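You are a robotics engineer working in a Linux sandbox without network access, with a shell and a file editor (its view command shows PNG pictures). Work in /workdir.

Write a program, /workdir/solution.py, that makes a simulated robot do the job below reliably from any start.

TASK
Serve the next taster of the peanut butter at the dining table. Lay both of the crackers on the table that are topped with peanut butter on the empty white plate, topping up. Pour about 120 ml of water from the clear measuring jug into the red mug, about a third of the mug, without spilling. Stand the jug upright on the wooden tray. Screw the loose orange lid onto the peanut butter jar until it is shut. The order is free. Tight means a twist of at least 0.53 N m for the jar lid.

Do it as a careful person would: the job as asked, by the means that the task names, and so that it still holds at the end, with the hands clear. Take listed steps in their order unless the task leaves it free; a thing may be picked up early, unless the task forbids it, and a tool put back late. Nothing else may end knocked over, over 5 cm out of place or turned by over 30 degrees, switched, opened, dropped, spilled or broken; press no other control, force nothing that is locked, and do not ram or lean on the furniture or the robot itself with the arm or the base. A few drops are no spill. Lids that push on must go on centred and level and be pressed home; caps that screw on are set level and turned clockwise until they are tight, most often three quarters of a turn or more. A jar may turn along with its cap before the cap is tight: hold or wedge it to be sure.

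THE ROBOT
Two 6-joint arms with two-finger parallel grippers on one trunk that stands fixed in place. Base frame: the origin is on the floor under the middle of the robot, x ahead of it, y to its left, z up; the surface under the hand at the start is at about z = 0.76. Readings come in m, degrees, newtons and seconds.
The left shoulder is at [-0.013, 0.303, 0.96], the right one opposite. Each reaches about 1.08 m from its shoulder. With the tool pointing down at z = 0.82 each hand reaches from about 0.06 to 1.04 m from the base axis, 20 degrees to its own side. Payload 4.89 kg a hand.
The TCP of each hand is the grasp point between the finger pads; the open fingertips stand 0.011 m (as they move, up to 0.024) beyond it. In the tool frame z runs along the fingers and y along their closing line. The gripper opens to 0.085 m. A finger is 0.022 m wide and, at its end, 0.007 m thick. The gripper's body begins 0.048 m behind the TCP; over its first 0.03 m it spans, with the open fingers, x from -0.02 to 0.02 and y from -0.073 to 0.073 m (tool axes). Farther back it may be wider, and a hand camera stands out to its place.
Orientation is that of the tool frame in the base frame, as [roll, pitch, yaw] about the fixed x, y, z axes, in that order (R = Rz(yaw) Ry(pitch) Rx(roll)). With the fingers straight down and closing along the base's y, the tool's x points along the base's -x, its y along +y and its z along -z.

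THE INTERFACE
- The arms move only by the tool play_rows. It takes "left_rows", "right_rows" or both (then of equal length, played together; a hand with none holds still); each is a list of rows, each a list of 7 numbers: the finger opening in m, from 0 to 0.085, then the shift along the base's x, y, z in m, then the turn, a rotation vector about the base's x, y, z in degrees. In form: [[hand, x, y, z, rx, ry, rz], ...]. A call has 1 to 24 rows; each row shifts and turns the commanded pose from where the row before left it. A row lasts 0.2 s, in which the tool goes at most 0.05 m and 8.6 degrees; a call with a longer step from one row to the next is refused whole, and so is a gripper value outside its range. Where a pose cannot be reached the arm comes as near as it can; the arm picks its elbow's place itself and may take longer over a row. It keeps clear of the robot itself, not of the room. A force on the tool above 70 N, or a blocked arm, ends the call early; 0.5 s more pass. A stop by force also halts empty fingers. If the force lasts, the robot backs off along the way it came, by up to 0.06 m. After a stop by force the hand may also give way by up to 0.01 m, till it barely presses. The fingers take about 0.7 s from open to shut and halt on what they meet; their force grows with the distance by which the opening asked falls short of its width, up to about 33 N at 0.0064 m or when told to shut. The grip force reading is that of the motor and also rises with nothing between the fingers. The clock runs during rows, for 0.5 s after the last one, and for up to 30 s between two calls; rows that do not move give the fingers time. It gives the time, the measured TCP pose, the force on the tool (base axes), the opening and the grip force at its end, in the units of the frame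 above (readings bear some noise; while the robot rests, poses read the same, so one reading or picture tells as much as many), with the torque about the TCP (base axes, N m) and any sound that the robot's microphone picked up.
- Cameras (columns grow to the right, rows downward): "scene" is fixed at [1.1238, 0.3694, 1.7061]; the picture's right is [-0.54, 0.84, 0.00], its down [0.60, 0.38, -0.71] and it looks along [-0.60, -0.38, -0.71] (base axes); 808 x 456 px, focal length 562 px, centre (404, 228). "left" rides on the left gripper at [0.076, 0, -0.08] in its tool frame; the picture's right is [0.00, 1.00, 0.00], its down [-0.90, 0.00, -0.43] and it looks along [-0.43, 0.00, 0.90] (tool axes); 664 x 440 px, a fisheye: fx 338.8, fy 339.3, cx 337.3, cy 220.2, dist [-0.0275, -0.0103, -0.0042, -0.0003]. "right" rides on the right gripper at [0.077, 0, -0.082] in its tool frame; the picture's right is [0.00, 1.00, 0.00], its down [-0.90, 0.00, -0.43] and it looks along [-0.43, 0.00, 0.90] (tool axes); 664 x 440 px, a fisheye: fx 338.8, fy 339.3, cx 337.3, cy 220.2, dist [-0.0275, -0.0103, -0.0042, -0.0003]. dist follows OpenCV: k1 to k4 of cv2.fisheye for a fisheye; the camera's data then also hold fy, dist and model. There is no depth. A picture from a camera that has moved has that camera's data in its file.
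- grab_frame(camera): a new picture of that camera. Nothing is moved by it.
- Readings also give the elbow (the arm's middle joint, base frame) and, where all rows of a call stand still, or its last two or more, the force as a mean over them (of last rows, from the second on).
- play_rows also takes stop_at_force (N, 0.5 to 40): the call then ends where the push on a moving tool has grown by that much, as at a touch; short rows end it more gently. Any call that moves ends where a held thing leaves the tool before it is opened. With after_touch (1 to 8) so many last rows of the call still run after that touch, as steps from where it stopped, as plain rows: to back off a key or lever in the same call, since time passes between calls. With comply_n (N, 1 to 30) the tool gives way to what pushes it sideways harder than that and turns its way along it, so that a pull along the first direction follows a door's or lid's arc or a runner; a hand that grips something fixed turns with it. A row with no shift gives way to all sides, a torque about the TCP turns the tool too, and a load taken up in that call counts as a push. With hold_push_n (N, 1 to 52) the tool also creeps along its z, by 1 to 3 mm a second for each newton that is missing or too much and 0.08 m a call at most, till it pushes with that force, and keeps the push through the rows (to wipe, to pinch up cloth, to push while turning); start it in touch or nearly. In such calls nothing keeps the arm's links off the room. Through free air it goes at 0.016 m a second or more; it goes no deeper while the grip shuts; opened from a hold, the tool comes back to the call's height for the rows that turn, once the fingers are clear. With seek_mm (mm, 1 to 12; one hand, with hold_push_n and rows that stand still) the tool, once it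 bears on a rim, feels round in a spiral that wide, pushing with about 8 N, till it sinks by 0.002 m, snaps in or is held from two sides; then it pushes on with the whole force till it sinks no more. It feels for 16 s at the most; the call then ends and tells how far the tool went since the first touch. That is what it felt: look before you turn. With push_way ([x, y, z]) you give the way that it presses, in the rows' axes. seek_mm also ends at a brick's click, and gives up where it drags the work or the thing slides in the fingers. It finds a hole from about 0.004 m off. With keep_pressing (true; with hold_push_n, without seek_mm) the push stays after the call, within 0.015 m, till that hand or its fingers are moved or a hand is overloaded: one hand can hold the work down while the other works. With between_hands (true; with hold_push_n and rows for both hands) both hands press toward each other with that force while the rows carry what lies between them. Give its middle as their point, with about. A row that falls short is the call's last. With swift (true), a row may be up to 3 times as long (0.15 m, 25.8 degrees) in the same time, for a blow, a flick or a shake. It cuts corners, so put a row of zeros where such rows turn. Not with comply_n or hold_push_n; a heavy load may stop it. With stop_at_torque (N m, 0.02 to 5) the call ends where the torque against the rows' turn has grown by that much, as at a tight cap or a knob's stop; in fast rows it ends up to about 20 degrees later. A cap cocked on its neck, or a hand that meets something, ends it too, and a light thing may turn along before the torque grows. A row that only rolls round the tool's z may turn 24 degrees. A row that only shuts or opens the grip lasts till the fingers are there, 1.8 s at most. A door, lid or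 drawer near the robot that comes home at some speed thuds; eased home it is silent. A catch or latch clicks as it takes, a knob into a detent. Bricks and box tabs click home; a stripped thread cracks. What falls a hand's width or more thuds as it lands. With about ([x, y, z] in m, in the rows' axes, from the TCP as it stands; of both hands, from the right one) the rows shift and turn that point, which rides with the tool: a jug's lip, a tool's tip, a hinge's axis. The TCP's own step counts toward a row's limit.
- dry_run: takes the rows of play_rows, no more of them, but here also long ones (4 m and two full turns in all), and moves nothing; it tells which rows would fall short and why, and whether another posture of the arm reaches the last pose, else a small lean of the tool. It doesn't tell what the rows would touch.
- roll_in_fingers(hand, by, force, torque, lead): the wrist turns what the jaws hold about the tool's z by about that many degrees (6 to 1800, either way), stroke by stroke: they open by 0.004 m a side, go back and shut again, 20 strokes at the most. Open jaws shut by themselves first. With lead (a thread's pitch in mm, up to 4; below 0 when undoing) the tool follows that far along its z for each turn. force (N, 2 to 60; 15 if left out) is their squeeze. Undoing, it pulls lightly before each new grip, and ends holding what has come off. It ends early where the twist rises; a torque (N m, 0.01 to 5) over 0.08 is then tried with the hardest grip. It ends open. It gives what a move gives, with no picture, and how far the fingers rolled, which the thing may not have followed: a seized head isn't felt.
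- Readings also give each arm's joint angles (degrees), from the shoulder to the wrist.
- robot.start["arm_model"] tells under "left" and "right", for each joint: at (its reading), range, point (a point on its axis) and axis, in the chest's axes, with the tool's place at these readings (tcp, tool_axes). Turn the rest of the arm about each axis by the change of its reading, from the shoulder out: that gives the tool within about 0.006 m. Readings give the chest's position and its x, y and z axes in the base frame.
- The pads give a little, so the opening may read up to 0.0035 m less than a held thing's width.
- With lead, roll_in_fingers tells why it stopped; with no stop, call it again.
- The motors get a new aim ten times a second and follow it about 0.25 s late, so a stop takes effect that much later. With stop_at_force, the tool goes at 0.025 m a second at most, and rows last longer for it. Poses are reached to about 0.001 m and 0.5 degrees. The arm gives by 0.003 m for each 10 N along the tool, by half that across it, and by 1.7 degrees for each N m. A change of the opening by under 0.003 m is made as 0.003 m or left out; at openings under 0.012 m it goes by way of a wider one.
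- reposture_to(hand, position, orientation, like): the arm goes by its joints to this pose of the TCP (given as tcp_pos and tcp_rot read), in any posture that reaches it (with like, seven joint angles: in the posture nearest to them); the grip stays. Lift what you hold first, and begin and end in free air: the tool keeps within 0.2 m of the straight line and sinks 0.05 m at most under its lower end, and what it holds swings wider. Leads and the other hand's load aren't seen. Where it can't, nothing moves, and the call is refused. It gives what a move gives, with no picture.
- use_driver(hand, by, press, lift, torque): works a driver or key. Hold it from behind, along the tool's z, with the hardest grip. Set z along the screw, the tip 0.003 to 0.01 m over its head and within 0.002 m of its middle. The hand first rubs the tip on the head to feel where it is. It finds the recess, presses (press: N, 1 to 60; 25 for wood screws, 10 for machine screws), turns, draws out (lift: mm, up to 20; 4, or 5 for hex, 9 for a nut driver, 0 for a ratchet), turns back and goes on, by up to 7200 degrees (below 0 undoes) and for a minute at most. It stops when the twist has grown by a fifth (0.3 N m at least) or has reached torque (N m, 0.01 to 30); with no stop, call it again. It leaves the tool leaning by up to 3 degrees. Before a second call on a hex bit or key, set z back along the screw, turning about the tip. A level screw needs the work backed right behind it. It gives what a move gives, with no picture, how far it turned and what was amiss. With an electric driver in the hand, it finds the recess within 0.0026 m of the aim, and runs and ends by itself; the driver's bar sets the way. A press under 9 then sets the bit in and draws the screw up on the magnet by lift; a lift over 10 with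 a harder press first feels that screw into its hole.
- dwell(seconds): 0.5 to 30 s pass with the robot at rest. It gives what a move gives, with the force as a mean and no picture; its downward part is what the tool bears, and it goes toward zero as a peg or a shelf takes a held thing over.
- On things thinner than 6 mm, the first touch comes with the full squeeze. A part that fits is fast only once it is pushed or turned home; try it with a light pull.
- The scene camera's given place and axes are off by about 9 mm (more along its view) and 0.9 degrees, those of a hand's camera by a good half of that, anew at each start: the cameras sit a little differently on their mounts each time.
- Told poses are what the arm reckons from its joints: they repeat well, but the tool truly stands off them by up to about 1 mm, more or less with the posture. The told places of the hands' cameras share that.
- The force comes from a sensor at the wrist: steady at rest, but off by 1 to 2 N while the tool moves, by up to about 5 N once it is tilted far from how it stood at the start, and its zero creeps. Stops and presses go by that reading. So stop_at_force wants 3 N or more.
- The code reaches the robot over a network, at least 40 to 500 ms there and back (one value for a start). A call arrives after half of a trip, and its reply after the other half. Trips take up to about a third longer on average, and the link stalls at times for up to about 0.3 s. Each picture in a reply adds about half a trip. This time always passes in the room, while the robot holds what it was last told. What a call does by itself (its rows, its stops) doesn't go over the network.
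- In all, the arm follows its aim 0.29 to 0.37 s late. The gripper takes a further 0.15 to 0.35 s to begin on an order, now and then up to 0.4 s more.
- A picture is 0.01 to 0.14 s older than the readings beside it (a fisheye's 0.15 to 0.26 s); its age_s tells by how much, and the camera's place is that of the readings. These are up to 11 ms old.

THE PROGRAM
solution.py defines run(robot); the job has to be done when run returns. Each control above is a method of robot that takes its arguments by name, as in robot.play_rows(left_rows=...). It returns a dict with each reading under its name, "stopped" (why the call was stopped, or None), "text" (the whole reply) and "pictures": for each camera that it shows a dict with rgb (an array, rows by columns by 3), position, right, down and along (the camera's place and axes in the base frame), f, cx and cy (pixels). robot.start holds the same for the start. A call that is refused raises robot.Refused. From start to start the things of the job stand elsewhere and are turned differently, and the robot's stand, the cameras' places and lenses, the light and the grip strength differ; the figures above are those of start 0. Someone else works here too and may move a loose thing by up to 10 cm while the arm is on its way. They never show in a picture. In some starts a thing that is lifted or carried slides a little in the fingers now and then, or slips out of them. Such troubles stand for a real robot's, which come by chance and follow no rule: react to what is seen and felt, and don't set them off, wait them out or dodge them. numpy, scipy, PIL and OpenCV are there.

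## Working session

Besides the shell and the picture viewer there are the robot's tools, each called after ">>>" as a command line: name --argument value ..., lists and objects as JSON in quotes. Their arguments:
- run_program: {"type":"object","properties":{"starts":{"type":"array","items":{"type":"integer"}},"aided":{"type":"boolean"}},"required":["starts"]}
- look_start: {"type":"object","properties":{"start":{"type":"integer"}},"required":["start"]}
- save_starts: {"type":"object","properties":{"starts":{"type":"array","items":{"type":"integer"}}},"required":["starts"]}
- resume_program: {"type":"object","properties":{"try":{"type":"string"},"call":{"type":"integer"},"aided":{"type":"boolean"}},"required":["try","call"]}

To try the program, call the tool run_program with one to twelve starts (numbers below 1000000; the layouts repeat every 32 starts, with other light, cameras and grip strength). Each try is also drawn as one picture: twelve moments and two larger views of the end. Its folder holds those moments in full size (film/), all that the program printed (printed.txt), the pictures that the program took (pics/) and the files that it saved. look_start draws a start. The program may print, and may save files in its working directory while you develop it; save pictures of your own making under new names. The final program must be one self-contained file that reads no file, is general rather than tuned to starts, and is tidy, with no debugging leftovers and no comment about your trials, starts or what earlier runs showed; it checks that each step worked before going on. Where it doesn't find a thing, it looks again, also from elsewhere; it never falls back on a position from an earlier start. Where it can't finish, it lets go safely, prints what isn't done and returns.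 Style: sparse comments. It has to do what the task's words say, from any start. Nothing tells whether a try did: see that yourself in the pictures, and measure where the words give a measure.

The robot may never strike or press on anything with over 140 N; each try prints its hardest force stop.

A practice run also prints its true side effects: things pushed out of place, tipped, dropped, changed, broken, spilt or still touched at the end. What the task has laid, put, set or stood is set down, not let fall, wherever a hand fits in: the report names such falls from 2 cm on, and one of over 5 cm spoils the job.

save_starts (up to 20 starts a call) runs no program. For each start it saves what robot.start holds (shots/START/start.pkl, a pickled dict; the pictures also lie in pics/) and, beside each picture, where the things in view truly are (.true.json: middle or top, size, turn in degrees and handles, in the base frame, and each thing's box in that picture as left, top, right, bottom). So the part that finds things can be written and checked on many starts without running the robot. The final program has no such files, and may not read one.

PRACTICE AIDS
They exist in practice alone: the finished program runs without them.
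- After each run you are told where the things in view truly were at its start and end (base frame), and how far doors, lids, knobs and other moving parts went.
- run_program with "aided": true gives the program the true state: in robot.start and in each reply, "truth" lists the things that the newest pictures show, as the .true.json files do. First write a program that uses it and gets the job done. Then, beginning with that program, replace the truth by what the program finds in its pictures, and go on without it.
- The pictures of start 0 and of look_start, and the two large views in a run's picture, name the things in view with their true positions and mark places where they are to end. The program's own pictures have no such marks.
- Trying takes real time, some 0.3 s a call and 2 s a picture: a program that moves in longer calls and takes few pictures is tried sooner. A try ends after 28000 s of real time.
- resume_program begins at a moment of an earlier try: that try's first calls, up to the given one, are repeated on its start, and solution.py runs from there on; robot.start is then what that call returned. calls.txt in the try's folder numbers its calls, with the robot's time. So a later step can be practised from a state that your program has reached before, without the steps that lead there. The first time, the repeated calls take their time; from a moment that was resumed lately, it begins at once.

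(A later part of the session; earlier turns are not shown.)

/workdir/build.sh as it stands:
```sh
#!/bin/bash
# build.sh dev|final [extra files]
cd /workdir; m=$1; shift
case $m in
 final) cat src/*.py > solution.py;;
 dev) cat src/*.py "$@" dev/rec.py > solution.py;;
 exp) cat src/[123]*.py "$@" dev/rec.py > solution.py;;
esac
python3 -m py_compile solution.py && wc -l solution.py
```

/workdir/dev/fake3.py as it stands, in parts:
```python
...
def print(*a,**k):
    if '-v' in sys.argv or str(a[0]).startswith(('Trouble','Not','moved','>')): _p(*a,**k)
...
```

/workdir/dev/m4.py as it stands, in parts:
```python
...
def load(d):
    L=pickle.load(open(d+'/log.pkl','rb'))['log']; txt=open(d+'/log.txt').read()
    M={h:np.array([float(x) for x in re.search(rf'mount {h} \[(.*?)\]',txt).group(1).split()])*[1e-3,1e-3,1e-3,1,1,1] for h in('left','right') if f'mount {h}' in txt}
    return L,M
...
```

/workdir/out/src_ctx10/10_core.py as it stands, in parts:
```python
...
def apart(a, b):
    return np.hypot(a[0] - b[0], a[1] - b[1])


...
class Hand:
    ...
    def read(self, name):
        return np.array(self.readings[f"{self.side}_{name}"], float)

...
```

```bash
cd /workdir; cat > dev/mv.py <<'E'
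exec(open('/workdir/dev/m4.py').read().split("if __name__")[0])
for d in sorted(sys.argv[1:]):
    try: L,M=load(d)
    except Exception: continue
    last={}; out=[]
    for e in L:
        for t in e['truth'] or []:
            if 'centre' not in t: continue
            n=t['name']
            if n=='mug' and t['centre'][0]>.6: continue
            if n not in('mug','measuring jug','wooden tray','snack plate','peanut butter jar','jar lid','topped cracker'): continue
            st=e['stack']
            if n=='topped cracker':
                K=last.setdefault(n,[])
                if not any(apart(k,t['centre'])<.01 for k in K):
                    K.append(t['centre'])
                    if len(K)>2 and not any('lay' in x['stack'] and 'seize' in x['stack'] for x in L[:e['n']]): out.append((e['n'],n,t['centre']))
                continue
            key={'measuring jug':'take_jug','peanut butter jar':'bring_jar','jar lid':'fetch_lid'}.get(n)
            touched=key and any(key in x['stack'] and('seize' in x['stack'] or 'shift_jug' in x['stack']) for x in L[:e['n']])
            if n in last and not touched and apart(last[n],t['centre'])>.004: out.append((e['n'],n,round(apart(last[n],t['centre']),3)))
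            last[n]=t['centre']
    if out: print(d,out)
E
python3 dev/mv.py runs/0[123]*; ./build.sh dev
```

```text
runs/015_start0 [(49, 'measuring jug', np.float64(0.018)), (77, 'measuring jug', np.float64(0.029)), (78, 'measuring jug', np.float64(0.048)), (79, 'measuring jug', np.float64(0.068)), (80, 'measuring jug', np.float64(0.076)), (83, 'measuring jug', np.float64(0.106)), (88, 'measuring jug', np.float64(0.053)), (89, 'measuring jug', np.float64(0.008)), (91, 'measuring jug', np.float64(0.009)), (93, 'measuring jug', np.float64(0.053)), (95, 'measuring jug', np.float64(0.226)), (96, 'measuring jug', np.float64(0.208)), (99, 'measuring jug', np.float64(0.013)), (139, 'peanut butter jar', np.float64(0.469)), (154, 'topped cracker', [0.65, -0.062, 0.803]), (173, 'topped cracker', [0.59, -0.097, 0.803]), (190, 'jar lid', np.float64(0.184)), (191, 'jar lid', np.float64(0.008)), (205, 'jar lid', np.float64(0.056)), (206, 'jar lid', np.float64(0.056)), (207, 'jar lid', np.float64(0.058)), (215, 'jar lid', np.float64(0.21)), (220, 'jar lid', np.float64(0.058)), (225, 'jar lid', np.float64(0.004)), (227, 'jar lid', np.float64(0.275)), (228, 'jar lid', np.float64(0.276))]
runs/015_start1 [(64, 'measuring jug', np.float64(0.113)), (65, 'measuring jug', np.float64(0.101)), (66, 'measuring jug', np.float64(0.082)), (69, 'measuring jug', np.float64(0.103)), (74, 'measuring jug', np.float64(0.054)), (75, 'measuring jug', np.float64(0.009)), (77, 'measuring jug', np.float64(0.01)), (79, 'measuring jug', np.float64(0.052)), (81, 'measuring jug', np.float64(0.238)), (82, 'measuring jug', np.float64(0.236)), (85, 'measuring jug', np.float64(0.027)), (88, 'measuring jug', np.float64(0.011)), (116, 'peanut butter jar', np.float64(0.463)), (131, 'topped cracker', [0.702, -0.113,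 0.803]), (150, 'topped cracker', [0.644, -0.144, 0.803]), (167, 'jar lid', np.float64(0.251)), (168, 'jar lid', np.float64(0.008)), (182, 'jar lid', np.float64(0.056)), (183, 'jar lid', np.float64(0.056)), (184, 'jar lid', np.float64(0.058)), (192, 'jar lid', np.float64(0.207)), (197, 'jar lid', np.float64(0.058)), (202, 'jar lid', np.float64(0.004)), (204, 'jar lid', np.float64(0.275)), (205, 'jar lid', np.float64(0.276))]
runs/016_start2 [(64, 'measuring jug', np.float64(0.111)), (65, 'measuring jug', np.float64(0.086)), (66, 'measuring jug', np.float64(0.046)), (69, 'measuring jug', np.float64(0.106)), (74, 'measuring jug', np.float64(0.054)), (75, 'measuring jug', np.float64(0.009)), (77, 'measuring jug', np.float64(0.01)), (79, 'measuring jug', np.float64(0.053)), (81, 'measuring jug', np.float64(0.267)), (82, 'measuring jug', np.float64(0.262)), (85, 'measuring jug', np.float64(0.007)), (126, 'peanut butter jar', np.float64(0.381)), (141, 'topped cracker', [0.657, -0.131, 0.805]), (160, 'topped cracker', [0.587, -0.132, 0.805]), (177, 'jar lid', np.float64(0.215)), (178, 'jar lid', np.float64(0.009)), (179, 'jar lid', np.float64(0.004)), (192, 'jar lid', np.float64(0.057)), (193, 'jar lid', np.float64(0.057)), (194, 'jar lid', np.float64(0.059)), (202, 'jar lid', np.float64(0.209)), (207, 'jar lid', np.float64(0.061)), (291, 'peanut butter jar', np.float64(0.383)), (291, 'jar lid', np.float64(0.383))]
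runs/016_start3 [(64, 'measuring jug', np.float64(0.22)), (67, 'measuring jug', np.float64(0.103)), (72, 'measuring jug', np.float64(0.014)), (103, 'measuring jug', np.float64(0.223)), (104, 'measuring jug', np.float64(0.203)), (119, 'peanut butter jar', np.float64(0.454)), (134, 'topped cracker', [0.65, -0.064, 0.801]), (153, 'topped cracker', [0.594, -0.095, 0.803]), (170, 'jar lid', np.float64(0.183)), (171, 'jar lid', np.float64(0.008)), (185, 'jar lid', np.float64(0.057)), (186, 'jar lid', np.float64(0.053)), (187, 'jar lid', np.float64(0.057)), (195, 'jar lid', np.float64(0.206)), (200, 'jar lid', np.float64(0.061)), (295, 'peanut butter jar', np.float64(0.456)), (295, 'jar lid', np.float64(0.456))]
runs/016_start4 [(63, 'measuring jug', np.float64(0.13)), (64, 'measuring jug', np.float64(0.113)), (67, 'measuring jug', np.float64(0.103)), (71, 'measuring jug', np.float64(0.008)), (72, 'measuring jug', np.float64(0.05)), (73, 'measuring jug', np.float64(0.008)), (75, 'measuring jug', np.float64(0.009)), (77, 'measuring jug', np.float64(0.05)), (79, 'measuring jug', np.float64(0.226)), (80, 'measuring jug', np.float64(0.22)), (83, 'measuring jug', np.float64(0.011)), (85, 'measuring jug', np.float64(0.004)), (111, 'peanut butter jar', np.float64(0.47)), (124, 'topped cracker', [-3.353, -6.549, -59.998]), (172, 'jar lid', np.float64(0.18)), (173, 'jar lid', np.float64(0.008)), (187, 'jar lid', np.float64(0.056)), (188, 'jar lid', np.float64(0.043)), (189, 'jar lid', np.float64(0.045)), (197, 'jar lid', np.float64(0.209)), (202, 'jar lid', np.float64(0.061)), (301, 'peanut butter jar', np.float64(0.473)), (301, 'jar lid', np.float64(0.472))]
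runs/016_start5 [(63, 'measuring jug', np.float64(0.073)), (64, 'measuring jug', np.float64(0.087)), (65, 'measuring jug', np.float64(0.084)), (68, 'measuring jug', np.float64(0.103)), (72, 'measuring jug', np.float64(0.014)), (73, 'measuring jug', np.float64(0.057)), (74, 'measuring jug', np.float64(0.008)), (76, 'measuring jug', np.float64(0.009)), (78, 'measuring jug', np.float64(0.055)), (80, 'measuring jug', np.float64(0.199)), (81, 'measuring jug', np.float64(0.198)), (86, 'measuring jug', np.float64(0.01)), (112, 'peanut butter jar', np.float64(0.469)), (112, 'jar lid', np.float64(0.066)), (138, 'topped cracker', [0.689, 0.002, 0.803]), (157, 'topped cracker', [0.654, -0.057, 0.804]), (177, 'jar lid', np.float64(0.169)), (180, 'jar lid', np.float64(0.005)), (193, 'jar lid', np.float64(0.056)), (194, 'jar lid', np.float64(0.054)), (195, 'jar lid', np.float64(0.056)), (203, 'jar lid', np.float64(0.208)), (208, 'jar lid', np.float64(0.06)), (282, 'peanut butter jar', np.float64(0.469)), (282, 'jar lid', np.float64(0.469))]
runs/016_start6 [(64, 'measuring jug', np.float64(0.071)), (65, 'measuring jug', np.float64(0.052)), (66, 'measuring jug', np.float64(0.03)), (69, 'measuring jug', np.float64(0.1)), (74, 'measuring jug', np.float64(0.055)), (75, 'measuring jug', np.float64(0.009)), (77, 'measuring jug', np.float64(0.011)), (79, 'measuring jug', np.float64(0.052)), (81, 'measuring jug', np.float64(0.2)), (82, 'measuring jug', np.float64(0.2)), (83, 'measuring jug', np.float64(0.198)), (86, 'measuring jug', np.float64(0.006)), (114, 'peanut butter jar', np.float64(0.368)), (129, 'topped cracker', [0.687, -0.051, 0.804]), (146, 'topped cracker', [-3.303, -6.549, -59.998]), (174, 'jar lid', np.float64(0.225)), (175, 'jar lid', np.float64(0.009)), (189, 'jar lid', np.float64(0.056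)), (190, 'jar lid', np.float64(0.039)), (191, 'jar lid', np.float64(0.043)), (199, 'jar lid', np.float64(0.208)), (204, 'jar lid', np.float64(0.062)), (269, 'peanut butter jar', np.float64(0.371)), (269, 'jar lid', np.float64(0.371))]
runs/016_start7 [(65, 'measuring jug', np.float64(0.071)), (66, 'measuring jug', np.float64(0.058)), (67, 'measuring jug', np.float64(0.041)), (70, 'measuring jug', np.float64(0.102)), (75, 'measuring jug', np.float64(0.052)), (76, 'measuring jug', np.float64(0.007)), (78, 'measuring jug', np.float64(0.008)), (80, 'measuring jug', np.float64(0.052)), (82, 'measuring jug', np.float64(0.216)), (83, 'measuring jug', np.float64(0.215)), (111, 'measuring jug', np.float64(0.025)), (126, 'measuring jug', np.float64(0.023)), (144, 'measuring jug', np.float64(0.193)), (145, 'measuring jug', np.float64(0.197)), (148, 'measuring jug', np.float64(0.101)), (153, 'measuring jug', np.float64(0.055)), (156, 'measuring jug', np.float64(0.005)), (158, 'measuring jug', np.float64(0.055)), (160, 'measuring jug', np.float64(0.215)), (161, 'measuring jug', np.float64(0.037)), (162, 'measuring jug', np.float64(0.004)), (168, 'measuring jug', np.float64(0.007)), (171, 'measuring jug', np.float64(0.007)), (174, 'measuring jug', np.float64(0.037)), (215, 'peanut butter jar', np.float64(0.341)), (230, 'topped cracker', [0.7, -0.012, 0.802]), (249, 'topped cracker', [0.641, -0.046, 0.802]), (266, 'jar lid', np.float64(0.208)), (267, 'jar lid', np.float64(0.009)), (281, 'jar lid', np.float64(0.056)), (282, 'jar lid', np.float64(0.055)), (283, 'jar lid', np.float64(0.057)), (291, 'jar lid', np.float64(0.21)), (296, 'jar lid', np.float64(0.062)), (365, 'peanut butter jar', np.float64(0.338)), (365, 'jar lid', np.float64(0.338))]
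runs/017_start3 [(28, 'measuring jug', np.float64(0.006)), (29, 'measuring jug', np.float64(0.031)), (45, 'measuring jug', np.float64(0.011)), (54, 'measuring jug', np.float64(0.112)), (55, 'measuring jug', np.float64(0.113)), (58, 'measuring jug', np.float64(0.112)), (59, 'measuring jug', np.float64(0.112)), (62, 'measuring jug', np.float64(0.043)), (65, 'measuring jug', np.float64(0.042)), (66, 'measuring jug', np.float64(0.113)), (67, 'measuring jug', np.float64(0.114)), (70, 'measuring jug', np.float64(0.112)), (71, 'measuring jug', np.float64(0.112)), (74, 'measuring jug', np.float64(0.113)), (75, 'measuring jug', np.float64(0.113)), (78, 'measuring jug', np.float64(0.111)), (79, 'measuring jug', np.float64(0.111)), (82, 'measuring jug', np.float64(0.043)), (85, 'measuring jug', np.float64(0.042)), (86, 'measuring jug', np.float64(0.111)), (87, 'measuring jug', np.float64(0.112)), (90, 'measuring jug', np.float64(0.111)), (91, 'measuring jug', np.float64(0.111)), (94, 'measuring jug', np.float64(0.112)), (95, 'measuring jug', np.float64(0.112)), (98, 'measuring jug', np.float64(0.111)), (99, 'measuring jug', np.float64(0.111)), (102, 'measuring jug', np.float64(0.042)), (105, 'measuring jug', np.float64(0.042)), (106, 'measuring jug', np.float64(0.114)), (107, 'measuring jug', np.float64(0.114)), (110, 'measuring jug', np.float64(0.113)), (111, 'measuring jug', np.float64(0.112)), (114, 'measuring jug', np.float64(0.111)), (115, 'measuring jug', np.float64(0.111)), (118, 'measuring jug', np.float64(0.112)), (119, 'measuring jug', np.float64(0.113)), (122, 'measuring jug', np.float64(0.043)), (125, 'measuring jug', np.float64(0.043)), (129, 'measuring jug', np.float64(0.007)), (165, 'topped cracker', [-4.35, -6.55, -59.998])]
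runs/017_start6 [(28, 'measuring jug', np.float64(0.016)), (29, 'measuring jug', np.float64(0.025)), (30, 'measuring jug', np.float64(0.057)), (46, 'measuring jug', np.float64(0.01)), (55, 'measuring jug', np.float64(0.113)), (56, 'measuring jug', np.float64(0.113)), (59, 'measuring jug', np.float64(0.112)), (60, 'measuring jug', np.float64(0.111)), (63, 'measuring jug', np.float64(0.044)), (66, 'measuring jug', np.float64(0.044)), (67, 'measuring jug', np.float64(0.112)), (68, 'measuring jug', np.float64(0.111)), (71, 'measuring jug', np.float64(0.111)), (72, 'measuring jug', np.float64(0.111)), (75, 'measuring jug', np.float64(0.111)), (76, 'measuring jug', np.float64(0.11)), (79, 'measuring jug', np.float64(0.111)), (80, 'measuring jug', np.float64(0.112)), (83, 'measuring jug', np.float64(0.043)), (86, 'measuring jug', np.float64(0.042)), (87, 'measuring jug', np.float64(0.112)), (88, 'measuring jug', np.float64(0.112)), (91, 'measuring jug', np.float64(0.113)), (92, 'measuring jug', np.float64(0.113)), (95, 'measuring jug', np.float64(0.112)), (96, 'measuring jug', np.float64(0.111)), (99, 'measuring jug', np.float64(0.111)), (100, 'measuring jug', np.float64(0.11)), (103, 'measuring jug', np.float64(0.042)), (106, 'measuring jug', np.float64(0.043)), (107, 'measuring jug', np.float64(0.112)), (108, 'measuring jug', np.float64(0.112)), (111, 'measuring jug', np.float64(0.112)), (112, 'measuring jug', np.float64(0.111)), (115, 'measuring jug', np.float64(0.11)), (116, 'measuring jug', np.float64(0.11)), (119, 'measuring jug', np.float64(0.11)), (120, 'measuring jug', np.float64(0.11)), (123, 'measuring jug', np.float64(0.042)), (126, 'measuring jug', np.float64(0.042)), (130, 'measuring jug', np.float64(0.004)), (166, 'topped cracker', [-4.303, -6.548, -59.998])]
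runs/018_start3 [(28, 'measuring jug', np.float64(0.007)), (29, 'measuring jug', np.float64(0.03)), (40, 'measuring jug', np.float64(0.009)), (41, 'measuring jug', np.float64(0.005)), (47, 'measuring jug', np.float64(0.074)), (50, 'measuring jug', np.float64(0.073)), (56, 'measuring jug', np.float64(0.008)), (61, 'measuring jug', np.float64(0.009)), (62, 'measuring jug', np.float64(0.006)), (68, 'measuring jug', np.float64(0.072)), (71, 'measuring jug', np.float64(0.071)), (77, 'measuring jug', np.float64(0.006)), (82, 'measuring jug', np.float64(0.009)), (83, 'measuring jug', np.float64(0.005)), (89, 'measuring jug', np.float64(0.071)), (92, 'measuring jug', np.float64(0.071)), (98, 'measuring jug', np.float64(0.004)), (103, 'measuring jug', np.float64(0.009)), (104, 'measuring jug', np.float64(0.006)), (110, 'measuring jug', np.float64(0.071)), (113, 'measuring jug', np.float64(0.071)), (119, 'measuring jug', np.float64(0.005)), (124, 'measuring jug', np.float64(0.009)), (125, 'measuring jug', np.float64(0.005)), (131, 'measuring jug', np.float64(0.071)), (134, 'measuring jug', np.float64(0.071)), (140, 'measuring jug', np.float64(0.006)), (145, 'measuring jug', np.float64(0.009)), (146, 'measuring jug', np.float64(0.006)), (152, 'measuring jug', np.float64(0.071)), (155, 'measuring jug', np.float64(0.07)), (161, 'measuring jug', np.float64(0.005)), (166, 'measuring jug', np.float64(0.009)), (167, 'measuring jug', np.float64(0.006)), (173, 'measuring jug', np.float64(0.071)), (176, 'measuring jug', np.float64(0.071)), (182, 'measuring jug', np.float64(0.005)), (187, 'measuring jug', np.float64(0.01)), (188, 'measuring jug', np.float64(0.006)), (194, 'measuring jug', np.float64(0.072)), (197, 'measuring jug', np.float64(0.071)), (203, 'measuring jug', np.float64(0.006))]
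runs/018_start5 [(28, 'measuring jug', np.float64(0.018)), (29, 'measuring jug', np.float64(0.02)), (30, 'measuring jug', np.float64(0.031)), (41, 'measuring jug', np.float64(0.005)), (42, 'measuring jug', np.float64(0.007)), (48, 'measuring jug', np.float64(0.071)), (51, 'measuring jug', np.float64(0.07)), (57, 'measuring jug', np.float64(0.008)), (62, 'measuring jug', np.float64(0.009)), (63, 'measuring jug', np.float64(0.005)), (69, 'measuring jug', np.float64(0.071)), (72, 'measuring jug', np.float64(0.071)), (78, 'measuring jug', np.float64(0.005)), (83, 'measuring jug', np.float64(0.009)), (84, 'measuring jug', np.float64(0.007)), (90, 'measuring jug', np.float64(0.07)), (93, 'measuring jug', np.float64(0.07)), (99, 'measuring jug', np.float64(0.005)), (104, 'measuring jug', np.float64(0.009)), (105, 'measuring jug', np.float64(0.006)), (111, 'measuring jug', np.float64(0.071)), (114, 'measuring jug', np.float64(0.071)), (120, 'measuring jug', np.float64(0.006)), (125, 'measuring jug', np.float64(0.009)), (126, 'measuring jug', np.float64(0.006)), (132, 'measuring jug', np.float64(0.071)), (135, 'measuring jug', np.float64(0.065)), (146, 'measuring jug', np.float64(0.009)), (147, 'measuring jug', np.float64(0.006)), (153, 'measuring jug', np.float64(0.072)), (156, 'measuring jug', np.float64(0.072)), (162, 'measuring jug', np.float64(0.006)), (167, 'measuring jug', np.float64(0.009)), (168, 'measuring jug', np.float64(0.006)), (174, 'measuring jug', np.float64(0.072)), (177, 'measuring jug', np.float64(0.071)), (183, 'measuring jug', np.float64(0.004)), (188, 'measuring jug', np.float64(0.009)), (189, 'measuring jug', np.float64(0.006)), (195, 'measuring jug', np.float64(0.071)), (198, 'measuring jug', np.float64(0.071)), (204, 'measuring jug', np.float64(0.005))]
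runs/018_start7 [(28, 'measuring jug', np.float64(0.056)), (39, 'measuring jug', np.float64(0.006)), (40, 'measuring jug', np.float64(0.008)), (46, 'measuring jug', np.float64(0.071)), (49, 'measuring jug', np.float64(0.072)), (55, 'measuring jug', np.float64(0.009)), (60, 'measuring jug', np.float64(0.01)), (61, 'measuring jug', np.float64(0.005)), (67, 'measuring jug', np.float64(0.072)), (70, 'measuring jug', np.float64(0.072)), (81, 'measuring jug', np.float64(0.01)), (82, 'measuring jug', np.float64(0.005)), (88, 'measuring jug', np.float64(0.071)), (91, 'measuring jug', np.float64(0.071)), (97, 'measuring jug', np.float64(0.006)), (102, 'measuring jug', np.float64(0.01)), (103, 'measuring jug', np.float64(0.005)), (109, 'measuring jug', np.float64(0.072)), (112, 'measuring jug', np.float64(0.073)), (123, 'measuring jug', np.float64(0.012)), (124, 'measuring jug', np.float64(0.006)), (130, 'measuring jug', np.float64(0.071)), (133, 'measuring jug', np.float64(0.07)), (139, 'measuring jug', np.float64(0.005)), (144, 'measuring jug', np.float64(0.011)), (145, 'measuring jug', np.float64(0.006)), (151, 'measuring jug', np.float64(0.072)), (154, 'measuring jug', np.float64(0.071)), (160, 'measuring jug', np.float64(0.004)), (165, 'measuring jug', np.float64(0.011)), (166, 'measuring jug', np.float64(0.006)), (172, 'measuring jug', np.float64(0.073)), (175, 'measuring jug', np.float64(0.074)), (181, 'measuring jug', np.float64(0.004)), (186, 'measuring jug', np.float64(0.011)), (187, 'measuring jug', np.float64(0.006)), (193, 'measuring jug', np.float64(0.072)), (196, 'measuring jug', np.float64(0.071)), (202, 'measuring jug', np.float64(0.005))]
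runs/022_start3 [(31, 'measuring jug', np.float64(0.004)), (35, 'measuring jug', np.float64(0.061)), (36, 'measuring jug', np.float64(0.061)), (38, 'measuring jug', np.float64(0.06)), (39, 'measuring jug', np.float64(0.061)), (42, 'measuring jug', np.float64(0.004)), (44, 'measuring jug', np.float64(0.02)), (46, 'measuring jug', np.float64(0.019)), (48, 'measuring jug', np.float64(0.021)), (51, 'measuring jug', np.float64(0.004)), (57, 'measuring jug', np.float64(0.062)), (58, 'measuring jug', np.float64(0.061)), (60, 'measuring jug', np.float64(0.061)), (61, 'measuring jug', np.float64(0.061)), (79, 'measuring jug', np.float64(0.058)), (80, 'measuring jug', np.float64(0.06)), (82, 'measuring jug', np.float64(0.061)), (83, 'measuring jug', np.float64(0.062)), (95, 'measuring jug', np.float64(0.004)), (101, 'measuring jug', np.float64(0.06)), (102, 'measuring jug', np.float64(0.06)), (104, 'measuring jug', np.float64(0.061)), (105, 'measuring jug', np.float64(0.061)), (117, 'measuring jug', np.float64(0.005)), (123, 'measuring jug', np.float64(0.061)), (124, 'measuring jug', np.float64(0.061)), (126, 'measuring jug', np.float64(0.06)), (127, 'measuring jug', np.float64(0.059)), (139, 'measuring jug', np.float64(0.004)), (145, 'measuring jug', np.float64(0.061)), (146, 'measuring jug', np.float64(0.06)), (148, 'measuring jug', np.float64(0.059)), (149, 'measuring jug', np.float64(0.06)), (167, 'measuring jug', np.float64(0.061)), (168, 'measuring jug', np.float64(0.061)), (170, 'measuring jug', np.float64(0.061)), (171, 'measuring jug', np.float64(0.061)), (187, 'measuring jug', np.float64(0.004)), (189, 'measuring jug', np.float64(0.059)), (190, 'measuring jug', np.float64(0.061)), (192, 'measuring jug', np.float64(0.06)), (193, 'measuring jug', np.float64(0.06)), (211, 'measuring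 jug', np.float64(0.062)), (212, 'measuring jug', np.float64(0.062)), (214, 'measuring jug', np.float64(0.061)), (215, 'measuring jug', np.float64(0.062))]
runs/022_start5 [(35, 'measuring jug', np.float64(0.019)), (36, 'measuring jug', np.float64(0.02)), (38, 'measuring jug', np.float64(0.021)), (39, 'measuring jug', np.float64(0.02)), (57, 'measuring jug', np.float64(0.019)), (58, 'measuring jug', np.float64(0.019)), (60, 'measuring jug', np.float64(0.02)), (61, 'measuring jug', np.float64(0.02)), (79, 'measuring jug', np.float64(0.02)), (80, 'measuring jug', np.float64(0.02)), (82, 'measuring jug', np.float64(0.02)), (83, 'measuring jug', np.float64(0.02)), (95, 'measuring jug', np.float64(0.005)), (101, 'measuring jug', np.float64(0.02)), (102, 'measuring jug', np.float64(0.02)), (104, 'measuring jug', np.float64(0.02)), (105, 'measuring jug', np.float64(0.019)), (117, 'measuring jug', np.float64(0.005)), (119, 'measuring jug', np.float64(0.004)), (123, 'measuring jug', np.float64(0.018)), (124, 'measuring jug', np.float64(0.019)), (126, 'measuring jug', np.float64(0.019)), (127, 'measuring jug', np.float64(0.019)), (130, 'measuring jug', np.float64(0.004)), (132, 'measuring jug', np.float64(0.029)), (134, 'measuring jug', np.float64(0.027)), (136, 'measuring jug', np.float64(0.031)), (139, 'measuring jug', np.float64(0.008)), (143, 'measuring jug', np.float64(0.004)), (145, 'measuring jug', np.float64(0.022)), (146, 'measuring jug', np.float64(0.021)), (148, 'measuring jug', np.float64(0.021)), (149, 'measuring jug', np.float64(0.021)), (152, 'measuring jug', np.float64(0.004)), (167, 'measuring jug', np.float64(0.021)), (168, 'measuring jug', np.float64(0.023)), (170, 'measuring jug', np.float64(0.023)), (171, 'measuring jug', np.float64(0.026)), (174, 'measuring jug',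 np.float64(0.006)), (189, 'measuring jug', np.float64(0.023)), (190, 'measuring jug', np.float64(0.022)), (192, 'measuring jug', np.float64(0.024)), (193, 'measuring jug', np.float64(0.023)), (209, 'measuring jug', np.float64(0.006)), (211, 'measuring jug', np.float64(0.022)), (212, 'measuring jug', np.float64(0.024)), (214, 'measuring jug', np.float64(0.021)), (215, 'measuring jug', np.float64(0.025))]
runs/022_start7 [(36, 'measuring jug', np.float64(0.048)), (37, 'measuring jug', np.float64(0.047)), (39, 'measuring jug', np.float64(0.05)), (40, 'measuring jug', np.float64(0.05)), (58, 'measuring jug', np.float64(0.049)), (59, 'measuring jug', np.float64(0.049)), (61, 'measuring jug', np.float64(0.05)), (62, 'measuring jug', np.float64(0.049)), (80, 'measuring jug', np.float64(0.049)), (81, 'measuring jug', np.float64(0.049)), (83, 'measuring jug', np.float64(0.048)), (84, 'measuring jug', np.float64(0.048)), (96, 'measuring jug', np.float64(0.006)), (98, 'measuring jug', np.float64(0.005)), (102, 'measuring jug', np.float64(0.048)), (103, 'measuring jug', np.float64(0.048)), (105, 'measuring jug', np.float64(0.048)), (106, 'measuring jug', np.float64(0.049)), (118, 'measuring jug', np.float64(0.007)), (124, 'measuring jug', np.float64(0.047)), (125, 'measuring jug', np.float64(0.048)), (127, 'measuring jug', np.float64(0.049)), (128, 'measuring jug', np.float64(0.048)), (131, 'measuring jug', np.float64(0.004)), (140, 'measuring jug', np.float64(0.005)), (146, 'measuring jug', np.float64(0.046)), (147, 'measuring jug', np.float64(0.046)), (149, 'measuring jug', np.float64(0.048)), (150, 'measuring jug', np.float64(0.048)), (153, 'measuring jug', np.float64(0.004)), (168, 'measuring jug', np.float64(0.045)), (169, 'measuring jug', np.float64(0.047)), (171, 'measuring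 jug', np.float64(0.046)), (172, 'measuring jug', np.float64(0.047)), (190, 'measuring jug', np.float64(0.047)), (191, 'measuring jug', np.float64(0.047)), (193, 'measuring jug', np.float64(0.047)), (194, 'measuring jug', np.float64(0.048)), (212, 'measuring jug', np.float64(0.047)), (213, 'measuring jug', np.float64(0.049)), (215, 'measuring jug', np.float64(0.047)), (216, 'measuring jug', np.float64(0.047))]
runs/024_start1 [(52, 'topped cracker', [0.669, -0.14, 0.79]), (75, 'topped cracker', [0.566, -0.084, 0.79]), (76, 'topped cracker', [0.555, -0.081, 0.772]), (102, 'topped cracker', [0.594, -0.088, 0.804]), (103, 'topped cracker', [0.638, -0.088, 0.804]), (104, 'topped cracker', [0.687, -0.089, 0.804]), (105, 'topped cracker', [0.735, -0.094, 0.803])]
runs/024_start10 [(52, 'topped cracker', [0.63, -0.078, 0.79]), (79, 'topped cracker', [0.686, -0.088, 0.79]), (107, 'topped cracker', [0.548, 0.011, 0.8]), (135, 'topped cracker', [0.642, -0.162, 0.802]), (160, 'topped cracker', [0.558, -0.151, 0.799]), (162, 'topped cracker', [0.567, -0.141, 0.777])]
runs/024_start5 [(52, 'topped cracker', [0.633, -0.095, 0.79]), (79, 'topped cracker', [0.563, -0.07, 0.8]), (81, 'topped cracker', [0.553, -0.073, 0.772]), (136, 'topped cracker', [0.769, -0.107, 0.804]), (160, 'topped cracker', [0.649, -0.112, 0.789]), (183, 'topped cracker', [0.575, -0.029, 0.8]), (211, 'topped cracker', [0.669, -0.04, 0.795]), (238, 'topped cracker', [0.63, 0.021, 0.791]), (265, 'topped cracker', [0.601, -0.109, 0.802]), (294, 'topped cracker', [0.675, 0.005, 0.803])]
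runs/025_start1 [(52, 'topped cracker', [0.601, -0.079, 0.79]), (79, 'topped cracker', [0.646, -0.193, 0.8]), (103, 'topped cracker', [0.669, -0.207, 0.801]), (127, 'topped cracker', [0.602, -0.203, 0.8]), (146, 'topped cracker', [0.596, -0.212, 0.777]), (151, 'topped cracker', [0.607, -0.175, 0.791]), (174, 'topped cracker', [0.618, -0.057, 0.8]), (176, 'topped cracker', [0.626, -0.066, 0.778]), (202, 'topped cracker', [0.587, -0.088, 0.801]), (230, 'topped cracker', [0.684, -0.099, 0.794])]
runs/025_start5 [(52, 'topped cracker', [0.616, -0.103, 0.791]), (53, 'topped cracker', [0.624, -0.092, 0.778]), (134, 'topped cracker', [0.57, -0.036, 0.789]), (135, 'topped cracker', [0.558, -0.038, 0.777]), (162, 'topped cracker', [0.616, -0.053, 0.775]), (190, 'topped cracker', [0.634, 0.025, 0.799]), (244, 'topped cracker', [0.602, 0.011, 0.8]), (273, 'topped cracker', [0.585, -0.029, 0.799]), (302, 'topped cracker', [0.579, -0.001, 0.8]), (330, 'topped cracker', [0.597, -0.042, 0.794]), (358, 'topped cracker', [0.676, 0.004, 0.8])]
1998 solution.py
```

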